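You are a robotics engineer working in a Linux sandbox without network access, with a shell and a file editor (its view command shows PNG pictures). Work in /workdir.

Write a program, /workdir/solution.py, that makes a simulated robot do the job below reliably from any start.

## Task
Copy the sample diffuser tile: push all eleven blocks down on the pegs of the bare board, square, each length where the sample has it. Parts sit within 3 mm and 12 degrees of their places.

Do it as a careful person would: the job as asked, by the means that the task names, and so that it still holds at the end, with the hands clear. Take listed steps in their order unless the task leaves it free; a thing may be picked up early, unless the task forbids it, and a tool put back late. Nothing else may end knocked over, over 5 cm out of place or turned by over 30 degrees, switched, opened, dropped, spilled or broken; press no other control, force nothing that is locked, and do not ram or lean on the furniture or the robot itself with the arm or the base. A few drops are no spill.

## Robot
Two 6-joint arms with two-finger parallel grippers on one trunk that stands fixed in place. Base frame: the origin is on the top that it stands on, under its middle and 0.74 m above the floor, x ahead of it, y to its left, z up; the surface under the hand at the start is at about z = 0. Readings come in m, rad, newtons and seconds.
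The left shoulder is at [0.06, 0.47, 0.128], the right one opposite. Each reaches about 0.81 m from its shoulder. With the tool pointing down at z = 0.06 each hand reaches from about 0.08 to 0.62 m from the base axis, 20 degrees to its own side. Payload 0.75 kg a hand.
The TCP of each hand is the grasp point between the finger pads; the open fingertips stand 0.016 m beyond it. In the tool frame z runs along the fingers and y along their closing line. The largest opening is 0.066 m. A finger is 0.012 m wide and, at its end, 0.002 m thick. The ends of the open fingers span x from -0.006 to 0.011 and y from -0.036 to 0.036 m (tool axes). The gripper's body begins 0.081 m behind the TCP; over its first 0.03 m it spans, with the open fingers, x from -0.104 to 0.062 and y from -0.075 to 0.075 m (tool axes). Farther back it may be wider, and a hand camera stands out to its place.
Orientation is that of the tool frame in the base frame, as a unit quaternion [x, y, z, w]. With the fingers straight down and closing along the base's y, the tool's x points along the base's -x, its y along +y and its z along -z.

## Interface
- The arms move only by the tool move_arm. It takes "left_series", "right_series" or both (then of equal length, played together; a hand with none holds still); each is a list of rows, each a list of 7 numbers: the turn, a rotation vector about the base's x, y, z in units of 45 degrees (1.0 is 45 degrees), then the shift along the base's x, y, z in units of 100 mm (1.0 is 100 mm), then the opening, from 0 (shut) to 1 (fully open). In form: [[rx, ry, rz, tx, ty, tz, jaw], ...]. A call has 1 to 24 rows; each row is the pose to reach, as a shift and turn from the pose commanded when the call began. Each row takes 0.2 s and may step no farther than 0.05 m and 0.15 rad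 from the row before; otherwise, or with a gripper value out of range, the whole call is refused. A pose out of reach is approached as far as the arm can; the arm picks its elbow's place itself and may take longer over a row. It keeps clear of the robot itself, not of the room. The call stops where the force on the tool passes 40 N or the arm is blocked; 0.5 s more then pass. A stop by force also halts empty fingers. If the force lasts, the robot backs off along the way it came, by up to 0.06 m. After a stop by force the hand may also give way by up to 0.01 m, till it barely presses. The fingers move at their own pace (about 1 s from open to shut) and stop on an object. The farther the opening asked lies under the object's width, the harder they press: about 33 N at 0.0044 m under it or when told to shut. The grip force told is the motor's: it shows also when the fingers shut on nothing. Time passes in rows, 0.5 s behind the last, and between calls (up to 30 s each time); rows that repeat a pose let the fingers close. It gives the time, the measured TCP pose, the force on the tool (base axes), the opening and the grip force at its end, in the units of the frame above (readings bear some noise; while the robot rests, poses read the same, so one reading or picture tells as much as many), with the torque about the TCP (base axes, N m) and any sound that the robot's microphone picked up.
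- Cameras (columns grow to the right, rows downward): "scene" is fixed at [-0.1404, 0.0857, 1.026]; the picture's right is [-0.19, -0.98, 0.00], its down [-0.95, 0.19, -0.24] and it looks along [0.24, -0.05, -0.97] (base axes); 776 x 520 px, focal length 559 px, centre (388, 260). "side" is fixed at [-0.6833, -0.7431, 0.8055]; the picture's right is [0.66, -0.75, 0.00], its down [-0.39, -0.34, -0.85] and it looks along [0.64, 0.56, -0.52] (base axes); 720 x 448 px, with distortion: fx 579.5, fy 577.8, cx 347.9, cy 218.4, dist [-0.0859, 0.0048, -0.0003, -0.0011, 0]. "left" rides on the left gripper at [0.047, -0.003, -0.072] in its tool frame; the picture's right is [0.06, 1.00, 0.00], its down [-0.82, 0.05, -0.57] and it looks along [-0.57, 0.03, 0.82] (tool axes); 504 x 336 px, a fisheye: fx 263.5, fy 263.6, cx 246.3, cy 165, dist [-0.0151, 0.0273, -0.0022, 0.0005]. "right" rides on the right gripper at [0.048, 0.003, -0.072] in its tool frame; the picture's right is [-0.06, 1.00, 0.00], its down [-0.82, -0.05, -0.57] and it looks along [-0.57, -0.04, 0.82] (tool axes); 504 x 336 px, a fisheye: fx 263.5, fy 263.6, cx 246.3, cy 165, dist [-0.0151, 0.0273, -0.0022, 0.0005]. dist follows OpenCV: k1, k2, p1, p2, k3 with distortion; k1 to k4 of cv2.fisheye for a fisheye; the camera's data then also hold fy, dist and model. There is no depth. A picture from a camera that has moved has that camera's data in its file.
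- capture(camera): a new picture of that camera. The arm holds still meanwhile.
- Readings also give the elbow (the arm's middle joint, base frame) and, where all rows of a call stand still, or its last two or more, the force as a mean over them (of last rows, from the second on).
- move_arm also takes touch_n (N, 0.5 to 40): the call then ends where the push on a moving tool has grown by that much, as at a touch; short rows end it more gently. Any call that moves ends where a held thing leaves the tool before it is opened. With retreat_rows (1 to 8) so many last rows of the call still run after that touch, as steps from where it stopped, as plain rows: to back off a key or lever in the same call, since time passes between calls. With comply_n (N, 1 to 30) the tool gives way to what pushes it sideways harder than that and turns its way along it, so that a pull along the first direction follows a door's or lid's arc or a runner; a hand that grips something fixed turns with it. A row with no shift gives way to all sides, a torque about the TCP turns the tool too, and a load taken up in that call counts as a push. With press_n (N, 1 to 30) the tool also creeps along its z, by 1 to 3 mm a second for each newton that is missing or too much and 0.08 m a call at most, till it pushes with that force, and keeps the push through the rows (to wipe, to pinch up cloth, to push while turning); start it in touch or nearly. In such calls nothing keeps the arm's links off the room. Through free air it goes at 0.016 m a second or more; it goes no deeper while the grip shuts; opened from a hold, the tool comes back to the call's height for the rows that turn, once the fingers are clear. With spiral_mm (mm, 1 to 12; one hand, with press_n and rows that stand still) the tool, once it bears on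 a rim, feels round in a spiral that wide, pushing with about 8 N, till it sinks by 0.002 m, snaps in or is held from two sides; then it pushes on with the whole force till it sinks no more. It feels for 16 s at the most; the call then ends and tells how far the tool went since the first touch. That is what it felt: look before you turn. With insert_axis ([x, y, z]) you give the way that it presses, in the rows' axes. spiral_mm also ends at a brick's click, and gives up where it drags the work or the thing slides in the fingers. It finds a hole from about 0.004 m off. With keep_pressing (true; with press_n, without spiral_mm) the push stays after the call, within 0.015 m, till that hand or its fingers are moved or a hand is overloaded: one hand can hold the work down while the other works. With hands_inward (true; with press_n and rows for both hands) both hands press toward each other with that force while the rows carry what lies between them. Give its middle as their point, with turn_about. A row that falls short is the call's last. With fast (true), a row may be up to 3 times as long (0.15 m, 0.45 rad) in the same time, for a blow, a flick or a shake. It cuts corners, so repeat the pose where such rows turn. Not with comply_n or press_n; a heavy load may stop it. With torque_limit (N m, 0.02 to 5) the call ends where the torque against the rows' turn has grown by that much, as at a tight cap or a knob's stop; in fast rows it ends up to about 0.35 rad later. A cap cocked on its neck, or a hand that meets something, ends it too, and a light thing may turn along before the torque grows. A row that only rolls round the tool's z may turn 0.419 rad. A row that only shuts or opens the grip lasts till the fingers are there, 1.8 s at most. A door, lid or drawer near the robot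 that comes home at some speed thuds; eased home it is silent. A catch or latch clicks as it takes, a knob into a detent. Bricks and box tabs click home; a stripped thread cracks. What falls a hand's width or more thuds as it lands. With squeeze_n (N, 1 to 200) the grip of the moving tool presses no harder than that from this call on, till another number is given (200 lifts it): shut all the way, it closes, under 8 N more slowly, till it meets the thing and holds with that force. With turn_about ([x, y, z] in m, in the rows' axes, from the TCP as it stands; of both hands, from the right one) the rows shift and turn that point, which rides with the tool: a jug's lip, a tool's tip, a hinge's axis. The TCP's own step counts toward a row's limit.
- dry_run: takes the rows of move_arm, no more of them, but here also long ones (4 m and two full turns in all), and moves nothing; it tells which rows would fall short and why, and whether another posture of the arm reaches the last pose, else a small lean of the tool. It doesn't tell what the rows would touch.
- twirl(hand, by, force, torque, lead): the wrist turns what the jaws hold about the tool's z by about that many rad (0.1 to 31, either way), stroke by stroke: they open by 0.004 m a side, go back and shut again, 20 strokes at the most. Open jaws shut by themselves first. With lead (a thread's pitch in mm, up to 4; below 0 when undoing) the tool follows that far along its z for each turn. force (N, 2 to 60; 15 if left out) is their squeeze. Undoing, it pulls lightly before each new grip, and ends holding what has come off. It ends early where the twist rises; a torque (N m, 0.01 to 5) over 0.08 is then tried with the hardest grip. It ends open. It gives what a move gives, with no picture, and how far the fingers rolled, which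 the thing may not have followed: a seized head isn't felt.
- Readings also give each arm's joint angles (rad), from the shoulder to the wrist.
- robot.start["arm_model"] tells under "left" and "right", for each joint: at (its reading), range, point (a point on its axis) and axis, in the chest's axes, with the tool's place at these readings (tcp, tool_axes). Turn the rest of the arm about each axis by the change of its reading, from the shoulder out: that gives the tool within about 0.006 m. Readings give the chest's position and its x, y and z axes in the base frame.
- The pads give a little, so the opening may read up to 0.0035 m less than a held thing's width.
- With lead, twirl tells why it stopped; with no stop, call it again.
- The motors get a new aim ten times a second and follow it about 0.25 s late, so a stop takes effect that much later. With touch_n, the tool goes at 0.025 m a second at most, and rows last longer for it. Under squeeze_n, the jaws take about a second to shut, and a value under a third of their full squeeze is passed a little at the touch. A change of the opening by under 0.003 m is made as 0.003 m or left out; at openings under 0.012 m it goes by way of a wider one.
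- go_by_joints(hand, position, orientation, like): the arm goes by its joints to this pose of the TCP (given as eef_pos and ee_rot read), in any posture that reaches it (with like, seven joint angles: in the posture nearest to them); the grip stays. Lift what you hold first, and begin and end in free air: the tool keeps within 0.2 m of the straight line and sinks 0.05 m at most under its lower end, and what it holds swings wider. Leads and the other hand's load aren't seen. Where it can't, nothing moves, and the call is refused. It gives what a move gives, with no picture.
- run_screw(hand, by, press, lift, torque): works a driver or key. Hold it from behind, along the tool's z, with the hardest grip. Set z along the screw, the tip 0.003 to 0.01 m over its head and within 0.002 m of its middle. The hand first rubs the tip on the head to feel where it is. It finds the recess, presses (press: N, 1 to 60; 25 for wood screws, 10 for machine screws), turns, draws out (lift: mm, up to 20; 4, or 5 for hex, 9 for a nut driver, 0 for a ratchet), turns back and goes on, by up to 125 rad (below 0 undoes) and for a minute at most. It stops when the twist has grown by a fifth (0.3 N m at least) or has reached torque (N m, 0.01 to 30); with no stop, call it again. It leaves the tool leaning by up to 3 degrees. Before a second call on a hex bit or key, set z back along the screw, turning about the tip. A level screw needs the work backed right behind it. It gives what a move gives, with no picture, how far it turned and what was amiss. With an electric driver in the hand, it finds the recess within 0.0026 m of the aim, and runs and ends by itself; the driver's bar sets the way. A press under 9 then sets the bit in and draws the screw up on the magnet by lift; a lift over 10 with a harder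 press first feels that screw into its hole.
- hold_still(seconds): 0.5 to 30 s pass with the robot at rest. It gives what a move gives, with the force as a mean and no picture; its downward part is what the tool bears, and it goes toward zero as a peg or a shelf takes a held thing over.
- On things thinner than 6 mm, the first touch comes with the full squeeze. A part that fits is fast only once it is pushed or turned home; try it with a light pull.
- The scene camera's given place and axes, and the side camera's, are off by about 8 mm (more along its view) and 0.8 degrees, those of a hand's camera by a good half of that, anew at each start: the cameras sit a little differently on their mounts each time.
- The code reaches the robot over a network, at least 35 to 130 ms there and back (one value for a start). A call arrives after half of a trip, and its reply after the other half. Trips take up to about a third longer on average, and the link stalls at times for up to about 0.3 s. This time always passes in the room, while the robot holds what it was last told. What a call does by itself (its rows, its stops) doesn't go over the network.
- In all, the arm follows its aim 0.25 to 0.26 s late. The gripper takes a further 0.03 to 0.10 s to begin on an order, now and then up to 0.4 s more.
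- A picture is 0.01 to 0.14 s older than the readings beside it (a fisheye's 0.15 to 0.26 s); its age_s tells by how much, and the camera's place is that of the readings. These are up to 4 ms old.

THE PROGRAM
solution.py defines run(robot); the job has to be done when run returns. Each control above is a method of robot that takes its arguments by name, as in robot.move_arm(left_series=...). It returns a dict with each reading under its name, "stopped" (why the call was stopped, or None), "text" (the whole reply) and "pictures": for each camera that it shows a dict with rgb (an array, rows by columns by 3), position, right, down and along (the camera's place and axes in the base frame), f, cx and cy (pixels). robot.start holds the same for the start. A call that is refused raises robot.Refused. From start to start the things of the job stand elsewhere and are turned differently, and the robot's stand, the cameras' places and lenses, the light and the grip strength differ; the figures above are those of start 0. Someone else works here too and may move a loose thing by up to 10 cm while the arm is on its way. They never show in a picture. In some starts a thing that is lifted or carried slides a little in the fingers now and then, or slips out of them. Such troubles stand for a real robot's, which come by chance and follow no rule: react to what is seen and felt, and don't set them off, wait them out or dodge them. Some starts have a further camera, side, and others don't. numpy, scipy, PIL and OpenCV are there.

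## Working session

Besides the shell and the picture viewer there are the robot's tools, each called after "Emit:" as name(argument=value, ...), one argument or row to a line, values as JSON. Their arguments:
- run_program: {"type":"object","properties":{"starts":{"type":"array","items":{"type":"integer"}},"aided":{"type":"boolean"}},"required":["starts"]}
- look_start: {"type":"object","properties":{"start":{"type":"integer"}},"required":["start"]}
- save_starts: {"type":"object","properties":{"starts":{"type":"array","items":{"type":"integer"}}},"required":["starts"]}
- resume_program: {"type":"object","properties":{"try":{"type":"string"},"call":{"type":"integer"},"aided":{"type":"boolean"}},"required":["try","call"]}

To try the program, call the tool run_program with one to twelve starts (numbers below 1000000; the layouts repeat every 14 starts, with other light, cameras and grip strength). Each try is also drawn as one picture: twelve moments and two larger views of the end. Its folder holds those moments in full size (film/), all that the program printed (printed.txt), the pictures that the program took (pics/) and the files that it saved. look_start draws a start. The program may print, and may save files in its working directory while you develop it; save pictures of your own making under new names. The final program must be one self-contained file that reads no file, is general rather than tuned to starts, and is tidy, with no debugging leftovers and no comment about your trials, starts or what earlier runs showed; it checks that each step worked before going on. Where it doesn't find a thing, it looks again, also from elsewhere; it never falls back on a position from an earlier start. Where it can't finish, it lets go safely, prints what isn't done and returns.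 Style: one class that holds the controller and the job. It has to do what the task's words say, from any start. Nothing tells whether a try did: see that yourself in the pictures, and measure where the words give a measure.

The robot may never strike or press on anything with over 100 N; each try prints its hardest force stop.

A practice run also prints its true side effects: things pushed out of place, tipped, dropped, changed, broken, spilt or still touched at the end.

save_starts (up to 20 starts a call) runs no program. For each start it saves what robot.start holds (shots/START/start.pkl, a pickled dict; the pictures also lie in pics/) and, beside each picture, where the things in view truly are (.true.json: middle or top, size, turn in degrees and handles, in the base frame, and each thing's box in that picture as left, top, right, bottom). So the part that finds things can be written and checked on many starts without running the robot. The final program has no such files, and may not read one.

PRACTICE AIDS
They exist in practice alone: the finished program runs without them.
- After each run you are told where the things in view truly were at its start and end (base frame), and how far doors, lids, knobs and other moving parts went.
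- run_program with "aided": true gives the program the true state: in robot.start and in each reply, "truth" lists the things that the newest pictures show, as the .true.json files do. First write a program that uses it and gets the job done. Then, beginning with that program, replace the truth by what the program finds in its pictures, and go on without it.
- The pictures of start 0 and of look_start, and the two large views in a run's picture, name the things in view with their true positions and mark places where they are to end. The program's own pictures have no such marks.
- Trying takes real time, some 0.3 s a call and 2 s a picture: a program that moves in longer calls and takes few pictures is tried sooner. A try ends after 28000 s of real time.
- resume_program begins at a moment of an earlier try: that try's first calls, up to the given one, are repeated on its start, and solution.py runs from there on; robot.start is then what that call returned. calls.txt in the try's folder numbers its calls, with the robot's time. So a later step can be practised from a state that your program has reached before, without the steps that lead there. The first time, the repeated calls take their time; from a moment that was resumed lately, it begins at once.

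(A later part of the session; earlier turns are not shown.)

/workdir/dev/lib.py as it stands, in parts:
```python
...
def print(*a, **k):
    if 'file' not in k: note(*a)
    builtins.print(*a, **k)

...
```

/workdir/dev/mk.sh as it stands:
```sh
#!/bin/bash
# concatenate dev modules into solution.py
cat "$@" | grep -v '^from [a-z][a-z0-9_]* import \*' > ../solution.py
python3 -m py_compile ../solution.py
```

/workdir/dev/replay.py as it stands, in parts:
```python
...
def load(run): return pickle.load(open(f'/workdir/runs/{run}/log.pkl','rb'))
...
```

```bash
cd /workdir/dev && cat > t65.py <<'EOF'
from replay import *
for run in sys.argv[1:]:
    D=load(run); last={}
    for n,(name,kw,rep) in enumerate(D['log']):
        for t in rep.get('truth') or []:
            if 'block' in t['name']: continue
            p=np.r_[np.array(t['centre'][:2])*1e3,t['yaw']]
            if t['name'] in last and np.abs(p-last[t['name']][1]).max()>(2.5 if 'board' in t['name'] else .8): builtins.print(run,last[t['name']][0],'->',n,t['name'],p-last[t['name']][1])
            last[t['name']]=(n,p)
EOF
python3 t65.py 031_start{0,1,2,3,4,5,6,7,8,9}; sleep 30; grep -c ok ../tmp/t64.txt; grep -v ^ok ../tmp/t64.txt; sort -t' ' -k1 ../tmp/t64.txt | awk '{t=$NF; sub("s","",t); if (t>15) print}'; head -12 ../runs/031_start5/trace.txt | cut -c1-400
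```

```text
031_start2 183 -> 184 pegged diffuser board [ 0. -4.  0.]
031_start3 57 -> 58 pegged diffuser board [ 1. -3.  0.]
031_start3 113 -> 114 pegged diffuser board [1. 3. 0.]
031_start3 167 -> 168 pegged diffuser board [ 0. -3. -1.]
031_start3 212 -> 213 pegged diffuser board [ 6.  4. -2.]
031_start4 28 -> 132 pegged diffuser board [ 1. -4.  0.]
031_start4 245 -> 246 pegged diffuser board [ 0. -3.  1.]
031_start4 390 -> 391 pegged diffuser board [ 4. -2. -2.]
031_start5 341 -> 342 pegged diffuser board [1. 3. 0.]
031_start5 369 -> 370 sample sign [6. 4. 4.]
031_start5 373 -> 374 sample sign [ 0.  0. -1.]
031_start5 427 -> 428 pegged diffuser board [-1. -8.  2.]
200
ok   1 orange [ 2. 94.] ax [-0.5  0.9  0. ] inv 0 seated 5: lT2 lS3 2s
ok   102 orange [ 187. -307.] ax [ 0.8 -0.6  0. ] inv 0 seated 4: l(or)S3 rT1 rS2 2s
ok   103 teal [282. 111.] ax [-0.2  1.   0. ] inv 0 seated 6: r(te)S0 r(te)S1 lT3 rS3 2s
ok   106 teal [297.  51.] ax [-0.4  0.9  0. ] inv 0 seated 6: r(te)S0 r(te)S2 lT8t12 lS2 2s
ok   107 beige [287. 300.] ax [-0.9  0.5  0. ] inv 0 seated 1: r(be)S3 r(be)S4 lT12t24 lS5 2s
ok   108 beige [163. 309.] ax [ 0.6 -0.8  0. ] inv 0 seated 0: r(be)S3 l(be)S3 r(be)S11 lT1 lS5 2s
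ok   109 teal [245. 139.] ax [ 0.1 -1.   0. ] inv 0 seated 6: r(te)S0 r(te)S4 lT6 lS4 2s
ok   11 beige [ 253. -305.] ax [0. 0. 1.] inv 0 seated 1: l(be)S4 r(be)S6 rM7 rS4 3s
ok   112 beige [ 85. -85.] ax [ 0.5 -0.9  0. ] inv 0 seated 2: r(be)S6 lM6 lT11t24 lS4 4s
ok   113 beige [ 132. -271.] ax [-0.2  1.   0. ] inv 0 seated 3: rM7 rT10 rS5 4s
ok   114 beige [  34. -208.] ax [-0.9  0.4  0. ] inv 0 seated 1: r(be)S6 l(be)S11 rM0 rT10t24 rS5 4s
ok   115 teal [  17. -234.] ax [-1.   0.3  0. ] inv 0 seated 6: l(te)S0 r(te)S2 rT1 rS0 2s
ok   116 beige [156. 169.] ax [ 1.  -0.3  0. ] inv 0 seated 2: r(be)S7 lM2 lT15t24 lS5 4s
ok   117 beige [ 205. -277.] ax [0.9 0.5 0. ] inv 0 seated 1: l(be)S7 r(be)S8 rM8 rT11t12 rS3 4s
ok   119 orange [ 108. -217.] ax [-0.9 -0.4  0. ] inv 0 seated 4: l(or)S5 rM2 rT12t24 rS0 5s
ok   12 teal [ 121. -193.] ax [0.8 0.6 0. ] inv 0 seated 6: l(te)S0 r(te)S3 rT5 rS2 2s
ok   122 brown [ 225. -196.] ax [-0.7 -0.8  0. ] inv 0 seated 9: l(br)S1 rT3 rS0 2s
ok   123 beige [350. 232.] ax [ 0.9 -0.4  0. ] inv 0 seated 0: r(be)S4 l(be)S4 r(be)S7 lM1 lT15t24 lS3 5s
ok   124 brown [ 98. 181.] ax [ 1. -0.  0.] inv 0 seated 9: r(br)S0 lT1 lS3 2s
ok   126 beige [ 134. -294.] ax [-1.   0.1  0. ] inv 0 seated 3: rM5 rT6 rS5 5s
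ok   128 teal [ 90. -88.] ax [ 0.9 -0.5  0. ] inv 0 seated 7: r(te)S1 rM3 rT1 rS2 7s
ok   129 teal [  20. -218.] ax [ 0.9 -0.5  0. ] inv 0 seated 6: l(te)S0 r(te)S2 rT3 rS0 2s
ok   13 brown [260. -80.] ax [0. 0. 1.] inv 1 seated 9: l(br)S5 rT1 rT1 rS0 5s
ok   131 orange [-25.  68.] ax [0. 0. 1.] inv 1 seated 5: lT4 lT7 lS2 3s
ok   132 brown [ 317. -108.] ax [ 0.2 -1.   0. ] inv 0 seated 9: l(br)S4 lM2 lT6 lS5 7s
ok   133 orange [ 42. 200.] ax [-0.8 -0.6  0. ] inv 0 seated 5: lT2 lS1 2s
ok   135 orange [129.  88.] ax [ 0.8 -0.5  0. ] inv 0 seated 5: lM3 lT3 lS2 5s
ok   137 orange [ 92. 201.] ax [-0.9 -0.4  0. ] inv 0 seated 5: lM11 lT3 lS3 4s
ok   138 teal [ 81. 201.] ax [0.3 0.9 0. ] inv 0 seated 7: r(te)S3 lT6 lS2 2s
ok   139 orange [ 47. 199.] ax [0.7 0.7 0. ] inv 0 seated 4: r(or)S1 lT3 lS1 2s
ok   14 beige [271. 138.] ax [-0.6 -0.8  0. ] inv 0 seated 1: r(be)S4 r(be)S6 lT6 lS4 2s
ok   140 teal [141. 286.] ax [-1.   0.2  0. ] inv 0 seated 6: r(te)S0 r(te)S1 lT8 lS0 2s
ok   142 beige [301. 323.] ax [0. 0. 1.] inv 0 seated 0: lS2 r(be)S6 r(be)S6 l(be)S11 2s
ok   143 brown [ 43. 151.] ax [-0.4  0.9  0. ] inv 0 seated 10: lT3 lS3 2s
ok   144 beige [ -14. -278.] ax [ 0.9 -0.3  0. ] inv 0 seated 3: rM8 rT6 rS5 4s
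ok   146 brown [ 282. -223.] ax [0.8 0.7 0. ] inv 0 seated 9: l(br)S4 rM4 rT4 rS0 5s
ok   147 beige [271.  93.] ax [0.8 0.6 0. ] inv 0 seated 0: r(be)S4 r(be)S7 l(be)S7 lM0 lT9t12 lS4 6s
ok   148 beige [252. 204.] ax [0. 0. 1.] inv 1 seated 1: r(be)S8 r(be)S9 lT2 lT11t12 lS5 3s
ok   149 beige [ 239. -249.] ax [-0.4  0.9  0. ] inv 0 seated 3: rM3 rT14t24 rS5 3s
ok   15 brown [283. -81.] ax [0. 0. 1.] inv 1 seated 10: lT2 lT1 lS3 4s
ok   150 orange [ 49. 177.] ax [ 0.9 -0.5  0. ] inv 0 seated 5: lM0 lT1 lS2 5s
ok   152 teal [108. 227.] ax [ 0.9 -0.5  0. ] inv 0 seated 7: r(te)S3 lM2 lT1 lS2 5s
ok   153 teal [  96. -105.] ax [0. 0. 1.] inv 1 seated 7: r(te)S0 rT1 rT11t24 rS2 4s
ok   155 beige [203. 134.] ax [0.2 1.  0. ] inv 0 seated 1: r(be)S5 r(be)S6 lT10t24 lS5 2s
ok   157 beige [197. 173.] ax [0. 0. 1.] inv 0 seated 0: l(be)S4 lS4 r(be)S9 r(be)S11 2s
ok   158 orange [  81. -266.] ax [0. 0. 1.] inv 1 seated 4: l(or)S3 rT7 rT1 rS2 3s
ok   159 brown [ 292. -181.] ax [1. 0. 0.] inv 0 seated 9: l(br)S1 rM0 rT14t12 rS0 5s
ok   160 beige [222. 291.] ax [-0.1  1.   0. ] inv 0 seated 0: r(be)S6 r(be)S6 l(be)S9 lT9t12 lS5 3s
ok   162 orange [61. 50.] ax [0.5 0.9 0. ] inv 0 seated 5: lM11 lT1 lS3 4s
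ok   163 orange [ 149. -257.] ax [-0.7  0.7  0. ] inv 0 seated 4: l(or)S1 rT11t12 rS2 2s
ok   164 teal [ 59. 187.] ax [0. 0. 1.] inv 1 seated 6: r(te)S0 r(te)S0 lT1 lT1 lS2 5s
ok   165 teal [255.  79.] ax [0.8 0.7 0. ] inv 0 seated 6: r(te)S0 r(te)S4 lT2 lS4 2s
ok   167 teal [ 111. -133.] ax [-0.9 -0.3  0. ] inv 0 seated 8: rT1 rS0 2s
ok   168 orange [  3. 151.] ax [0.8 0.6 0. ] inv 0 seated 4: r(or)S0 lT1 lS3 2s
ok   169 brown [227. 121.] ax [ 0.2 -1.   0. ] inv 0 seated 9: r(br)S0 lM0 lT2 lS3 6s
ok   17 teal [ -23. -180.] ax [-0.9  0.4  0. ] inv 0 seated 8: rT1 rS0 2s
ok   170 teal [36. 94.] ax [0. 0. 1.] inv 1 seated 8: lT5 lT3 lS2 3s
ok   172 beige [ 130. -190.] ax [-0.9  0.5  0. ] inv 0 seated 3: rM2 rT10t12 rS4 4s
ok   173 brown [ 269. -263.] ax [ 0.3 -1.   0. ] inv 0 seated 9: l(br)S1 rT1 rS0 2s
ok   176 beige [ 144. -359.] ax [0.3 0.9 0. ] inv 0 seated 2: r(be)S8 rM16t24 rT14t24 rS5 4s
ok   177 teal [ -56. -160.] ax [ 0.3 -1.   0. ] inv 0 seated 7: r(te)S0 rT8t12 rS1 2s
ok   178 teal [142. 156.] ax [ 0.3 -0.9  0. ] inv 0 seated 6: r(te)S0 r(te)S0 lM1 lT4 lS2 6s
ok   179 brown [ 225. -194.] ax [ 0.6 -0.8  0. ] inv 0 seated 10: rM0 rT13t12 rS0 5s
ok   18 brown [ 292. -216.] ax [-0.6 -0.8  0. ] inv 0 seated 9: l(br)S1 rT8t12 rS0 2s
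ok   180 beige [54. 50.] ax [-0.9  0.5  0. ] inv 0 seated 2: r(be)S8 lM14 lT1 lS5 6s
ok   181 teal [  -0. -240.] ax [ 0.1 -1.   0. ] inv 0 seated 7: r(te)S0 rT8 rS2 2s
ok   182 teal [ 225. -193.] ax [-1.   0.1  0. ] inv 0 seated 8: rM0 rT3 rS1 5s
ok   185 beige [ 172. -286.] ax [1.  0.2 0. ] inv 0 seated 3: rM3 lT7 lS5 7s
ok   186 beige [ 194. -356.] ax [-1.  0.  0.] inv 0 seated 0: l(be)S3 l(be)S3 r(be)S8 rM2 rT6 rS5 5s
ok   187 teal [252. 132.] ax [-0.4 -0.9  0. ] inv 0 seated 6: r(te)S0 r(te)S1 lM1 lT2 lS3 5s
ok   188 orange [ 203. -318.] ax [-0.7 -0.7  0. ] inv 0 seated 4: l(or)S2 rM1 rT11 lS3 6s
ok   189 orange [ 172. -295.] ax [0.4 0.9 0. ] inv 0 seated 4: l(or)S5 rM4 rT3 rS0 6s
ok   19 teal [273. 162.] ax [-0.8  0.5  0. ] inv 0 seated 6: r(te)S0 r(te)S1 lT9 rS3 3s
ok   191 beige [301. 122.] ax [-0.3  1.   0. ] inv 0 seated 1: r(be)S3 r(be)S4 lM7 lT3 lS5 6s
ok   193 teal [244.  84.] ax [-0.1 -1.   0. ] inv 0 seated 6: r(te)S0 r(te)S4 lT13t24 lS4 2s
ok   194 brown [ 228. -299.] ax [0. 0. 1.] inv 1 seated 10: rT1 rT1 rS1 4s
ok   195 beige [351. 210.] ax [-0.6 -0.8  0. ] inv 0 seated 2: l(be)S7 lM3 lT14t24 lS5 4s
ok   196 beige [ 163. -239.] ax [0.9 0.5 0. ] inv 0 seated 2: r(be)S6 rM1 rT8t12 rS3 4s
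ok   199 orange [ 137. -187.] ax [0. 0. 1.] inv 1 seated 4: l(or)S5 lT6 lT7 lS3 3s
ok   2 brown [141. 215.] ax [-0.9  0.4  0. ] inv 0 seated 9: r(br)S1 lT3 lS0 2s
ok   21 beige [ 39. 312.] ax [0. 0. 1.] inv 1 seated 3: lT3 lT2 lS4 3s
ok   22 teal [ -34. -157.] ax [0. 0. 1.] inv 1 seated 8: rT1 lT1 lS2 4s
ok   23 beige [138. 259.] ax [0.9 0.4 0. ] inv 0 seated 0: l(be)S2 r(be)S3 r(be)S4 lT1 lS5 3s
ok   24 orange [  83. -293.] ax [ 0.7 -0.7  0. ] inv 0 seated 4: l(or)S3 rT16t12 rS2 2s
ok   26 brown [172. 234.] ax [-0.7 -0.8  0. ] inv 0 seated 9: r(br)S0 lT1 lS3 2s
ok   27 beige [ 298. -313.] ax [1.  0.1 0. ] inv 0 seated 0: r(be)S3 l(be)S5 l(be)S7 rM4 rT6 rS5 7s
ok   28 teal [  89. -277.] ax [-0.7 -0.7  0. ] inv 0 seated 7: r(te)S0 rT16t24 rS1 2s
ok   29 brown [ 304. -116.] ax [-0.8  0.6  0. ] inv 0 seated 10: rM0 rT8 rS1 6s
ok   3 teal [  28. -145.] ax [-1.   0.1  0. ] inv 0 seated 8: rT3 rS0 2s
ok   31 teal [  61. -261.] ax [0.9 0.3 0. ] inv 0 seated 6: l(te)S0 r(te)S2 rT6t12 rS0 2s
ok   32 brown [ 269. -142.] ax [0. 0. 1.] inv 1 seated 9: l(br)S1 lT0 lT6 lS5 5s
ok   33 brown [ 283. -166.] ax [ 0.1 -1.   0. ] inv 0 seated 9: l(br)S1 rT1 rS0 2s
ok   34 beige [195.  62.] ax [ 0.1 -1.   0. ] inv 0 seated 0: r(be)S6 r(be)S6 l(be)S9 rT7 lS5 3s
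ok   35 beige [ 349. -206.] ax [-1.   0.3  0. ] inv 0 seated 1: r(be)S7 l(be)S7 rT9t12 rS4 3s
ok   36 orange [ 179. -199.] ax [-1.  -0.2  0. ] inv 0 seated 4: l(or)S4 rM4 rT1 rS3 6s
ok   37 beige [201. 211.] ax [ 1.  -0.1  0. ] inv 0 seated 1: r(be)S3 r(be)S4 lM0 lT14t24 lS5 5s
ok   38 beige [ 186. -279.] ax [0.2 1.  0. ] inv 0 seated 2: r(be)S11 rM13t24 rT5 rS5 5s
ok   4 teal [  12. -221.] ax [-1.  0.  0.] inv 0 seated 7: r(te)S0 rT1 rS0 2s
ok   40 teal [  86. -258.] ax [1.  0.3 0. ] inv 0 seated 6: l(te)S0 r(te)S3 rT2 rS2 2s
ok   42 beige [169. 224.] ax [0. 0. 1.] inv 1 seated 0: l(be)S2 r(be)S4 r(be)S6 lT2 lT7t12 lS4 4s
ok   43 orange [-62.  41.] ax [ 0. -1.  0.] inv 0 seated 5: lM7 lT7 lS3 5s
ok   46 orange [ 86. 135.] ax [-0.7 -0.7  0. ] inv 0 seated 5: lM1 lT13t12 lS2 6s
ok   47 beige [ 292. -236.] ax [ 0. -1.  0.] inv 0 seated 1: l(be)S7 r(be)S8 rT1 rS3 2s
ok   49 beige [295.  84.] ax [ 0.2 -1.   0. ] inv 0 seated 0: r(be)S4 r(be)S7 l(be)S7 lT8t12 lS4 3s
ok   5 teal [ 146. -241.] ax [-0.4 -0.9  0. ] inv 0 seated 7: r(te)S1 rT13t12 rS1 2s
ok   50 teal [  21. -137.] ax [-1.   0.3  0. ] inv 0 seated 8: rT5 lS2 2s
ok   51 orange [ 115. -200.] ax [ 0.4 -0.9  0. ] inv 0 seated 4: l(or)S1 rM3 rT12t12 rS2 6s
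ok   52 brown [141. 127.] ax [0.7 0.7 0. ] inv 0 seated 10: lT1 lS1 2s
ok   53 teal [  40. -102.] ax [0.9 0.5 0. ] inv 0 seated 8: rM5 rT1 rS0 7s
ok   54 beige [  76. -173.] ax [-0.5 -0.9  0. ] inv 0 seated 3: rM3 rT11 lS5 8s
ok   55 brown [ 81. 125.] ax [-0.3 -1.   0. ] inv 0 seated 10: lM2 lT6 lS1 7s
ok   57 beige [86. 80.] ax [-0.9 -0.3  0. ] inv 0 seated 0: l(be)S2 r(be)S5 r(be)S6 lM9 lT12t12 lS5 6s
ok   59 teal [  91. -194.] ax [-0.9  0.4  0. ] inv 0 seated 8: rT2 rS0 2s
ok   6 orange [  93. -236.] ax [-0.4 -0.9  0. ] inv 0 seated 4: l(or)S2 r(te)M0 rT14t12 rS4 5s
ok   60 beige [ 41. 109.] ax [ 1.  -0.2  0. ] inv 0 seated 1: l(be)S3 r(be)S7 lT5 lS5 2s
ok   61 orange [ 157. -228.] ax [0. 0. 1.] inv 1 seated 4: l(or)S4 rT3 rT12t12 rS2 3s
ok   63 orange [-64.  82.] ax [ 0.2 -1.   0. ] inv 0 seated 5: lM4 lT7 lS1 6s
ok   64 orange [-40. 118.] ax [ 1.  -0.1  0. ] inv 0 seated 5: lM3 lT1 lS3 6s
ok   65 beige [347. 126.] ax [0.6 0.8 0. ] inv 0 seated 1: r(be)S3 r(be)S4 lM8t12 lT3 lS5 5s
ok   66 brown [216.  93.] ax [-0.1 -1.   0. ] inv 0 seated 10: lM0 lT2 lS1 6s
ok   67 teal [  22. -115.] ax [-0.4  0.9  0. ] inv 0 seated 8: rM3 rT15t12 rS0 7s
ok   68 orange [-10. 190.] ax [ 0.9 -0.3  0. ] inv 0 seated 5: lM0 lT10t12 lS2 6s
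ok   69 beige [ 243. -257.] ax [ 1.  -0.2  0. ] inv 0 seated 0: r(be)S3 l(be)S5 l(be)S7 rM1 rT14t24 rS5 6s
ok   70 teal [  39. -279.] ax [0.5 0.9 0. ] inv 0 seated 7: r(te)S0 rM2 rT3 rS1 6s
ok   72 brown [ 220. -217.] ax [-0.9 -0.5  0. ] inv 0 seated 10: rT3 rS2 2s
ok   76 teal [  51. -219.] ax [ 0.7 -0.7  0. ] inv 0 seated 6: l(te)S0 r(te)S0 rT5 rS0 2s
ok   77 beige [214. 171.] ax [0.7 0.7 0. ] inv 0 seated 0: r(be)S4 r(be)S7 l(be)S7 lT1 lS4 2s
ok   79 beige [334. 220.] ax [-1.   0.1  0. ] inv 0 seated 1: r(be)S3 r(be)S4 lT11t12 lS5 2s
ok   8 teal [  64. -198.] ax [-0.8 -0.6  0. ] inv 0 seated 7: r(te)S2 rT2 rS1 2s
ok   80 brown [ 229. -270.] ax [-0.6 -0.8  0. ] inv 0 seated 9: l(br)S1 rT13t12 rS0 2s
ok   81 beige [246. 242.] ax [-1.   0.2  0. ] inv 0 seated 0: r(be)S4 l(be)S4 r(be)S7 lT9 lS3 2s
ok   82 teal [190. 225.] ax [ 0.7 -0.8  0. ] inv 0 seated 7: r(te)S3 lT1 lS2 2s
ok   84 teal [-12. -83.] ax [-0.2  1.   0. ] inv 0 seated 7: r(te)S0 rM8 rT8t12 rS1 5s
ok   87 teal [ 142. -229.] ax [1.  0.3 0. ] inv 0 seated 6: l(te)S0 r(te)S2 rM1 rT2 rS0 6s
ok   88 orange [58. 84.] ax [0.5 0.9 0. ] inv 0 seated 5: lM5 lT1 lS2 6s
ok   92 orange [ 179. -207.] ax [-1.  0.  0.] inv 0 seated 4: l(or)S4 rM10t12 rT1 rS3 5s
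ok   94 beige [ 76. 128.] ax [-0.9 -0.4  0. ] inv 0 seated 0: r(be)S3 l(be)S3 r(be)S11 lT18t24 lS5 2s
ok   96 brown [ 97. 195.] ax [-0.9 -0.4  0. ] inv 0 seated 9: r(br)S0 lT2 lS3 2s
ok   97 beige [  -7. -271.] ax [1.  0.2 0. ] inv 0 seated 1: l(be)S5 l(be)S7 rM2 rT2 rS5 5s
5 stock [('br', 122, 135, 52), ('be', 141, 238, 15), ('te', -18, -141, 40), ('br', 254, -186, 52), ('te', 231, 182, 40), ('or', -53, 122, 27), ('be', 109, -297, 15), ('be', 94, 320, 15), ('be', 208, -268, 15), ('or', 168, -208, 27), ('te', 98, -223, 40), ('or', 519, -371, 27)]
7 l m 0.97/487 b0.98 E [-24.6   1.5  -1.   -1.3  -0.7  -1.7]  F [-2.  5. -2.] 0.5s
10 r m 0.95/539 b0.97 E [-16.2  -3.3   3.8  -3.   -0.7   1.8]  F [-1. -2. -1.] 0.2s
12 r m 0.25/48 b0.00 E [ 0.4 -6.2  7.3 -3.   1.4 -0.6]  F [ 1. -0. -1.] 0.1s
15 l m 0.00/0 b0.00 E [-3.2  1.5 -8.7  0.6 -1.3 -2.6]  F [ 1. -0.  2.] 0.2s
pattern te be br or be br - te or be te be scenery 17 carton [array([495., 410.])] mounts [array([-2.4 , -4.36, -0.27]), array([-0.69,  2.56, -0.63])]
== move left beige [161.6  240.28] cell 4 cost 2.8 pitch 0 0.8s
18 l m 0.99/279 b0.00 E [-0.2 -0.1  0.5 -0.5 -0.9 -2. ] pick err [ 2.4  -7.84 75.15  0.61  0.1   0.92] seen 0.99 hole -0.00 F [ 1. -0.  1.] 0.1s
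20 l m 0.55/295 b0.00 E [ 1.8 -0.1  0.6 -0.7 -0.7 -1.9] pick err [ 3.15 -1.4  31.19 -0.    0.2   0.51] seen 0.06 hole -0.01 F [ 0. -0.  1.] 0.2s
20 stock [('br', 141, 138, 53), ('te', 2, -140, 40), ('br', 276, -187, 53), ('te', 255, 184, 40), ('or', -35, 123, 28), ('be', 129, -299, 15), ('be', 116, 323, 15), ('be', 228, -267, 15), ('or', 189, -209, 28), ('te', 118, -224, 40), ('or', 540, -370, 27)]
Trouble: the beige block is not as it was
23 stock [('br', 142, 137, 53), ('te', 1, -141, 40), ('br', 275, -186, 53), ('te', 253, 185, 40), ('or', -33, 125, 28), ('be', 129, -298, 15), ('be', 114, 324, 15), ('be', 229, -269, 15), ('or', 189, -208, 27), ('te', 119, -223, 40), ('or', 542, -372, 28), ('be', 103, 257, 15)]
```

```bash
cd /workdir; ls; wc -l src/*.py final.py; cat mk.sh; cat dev/drops.txt dev/shifts.txt
```

```text
__pycache__
dev
final.py
mk.sh
pics
runs
shots
solution.py
src
src_v1
src_v2
src_v3
src_v4
start0
tmp
   314 src/a_head.py
   407 src/b_see.py
   183 src/c_job.py
   234 src/d_look.py
   421 src/e_work.py
  1559 final.py
  3118 total
#!/bin/bash
cd /workdir
cat src/a_head.py src/b_see.py src/c_job.py src/d_look.py src/e_work.py > final.py
cat final.py dev/dbg.py dev/dbg2.py > solution.py
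sed "s/^TRACE = .*/import sys; TRACE = sys.stdout/" solution.py > dev/lib.py
python3 -m py_compile solution.py
{4:[0,4,6,8,9],5:[1,3,5,7,10],6:[2,4,7,9,10],7:[0,5,6,8,9],8:[1,2,4,7,10],9:[3,5,6,8,9]}
{0:[3,7],1:[0,5,9],2:[1,6,10],3:[2,4,8]}
```

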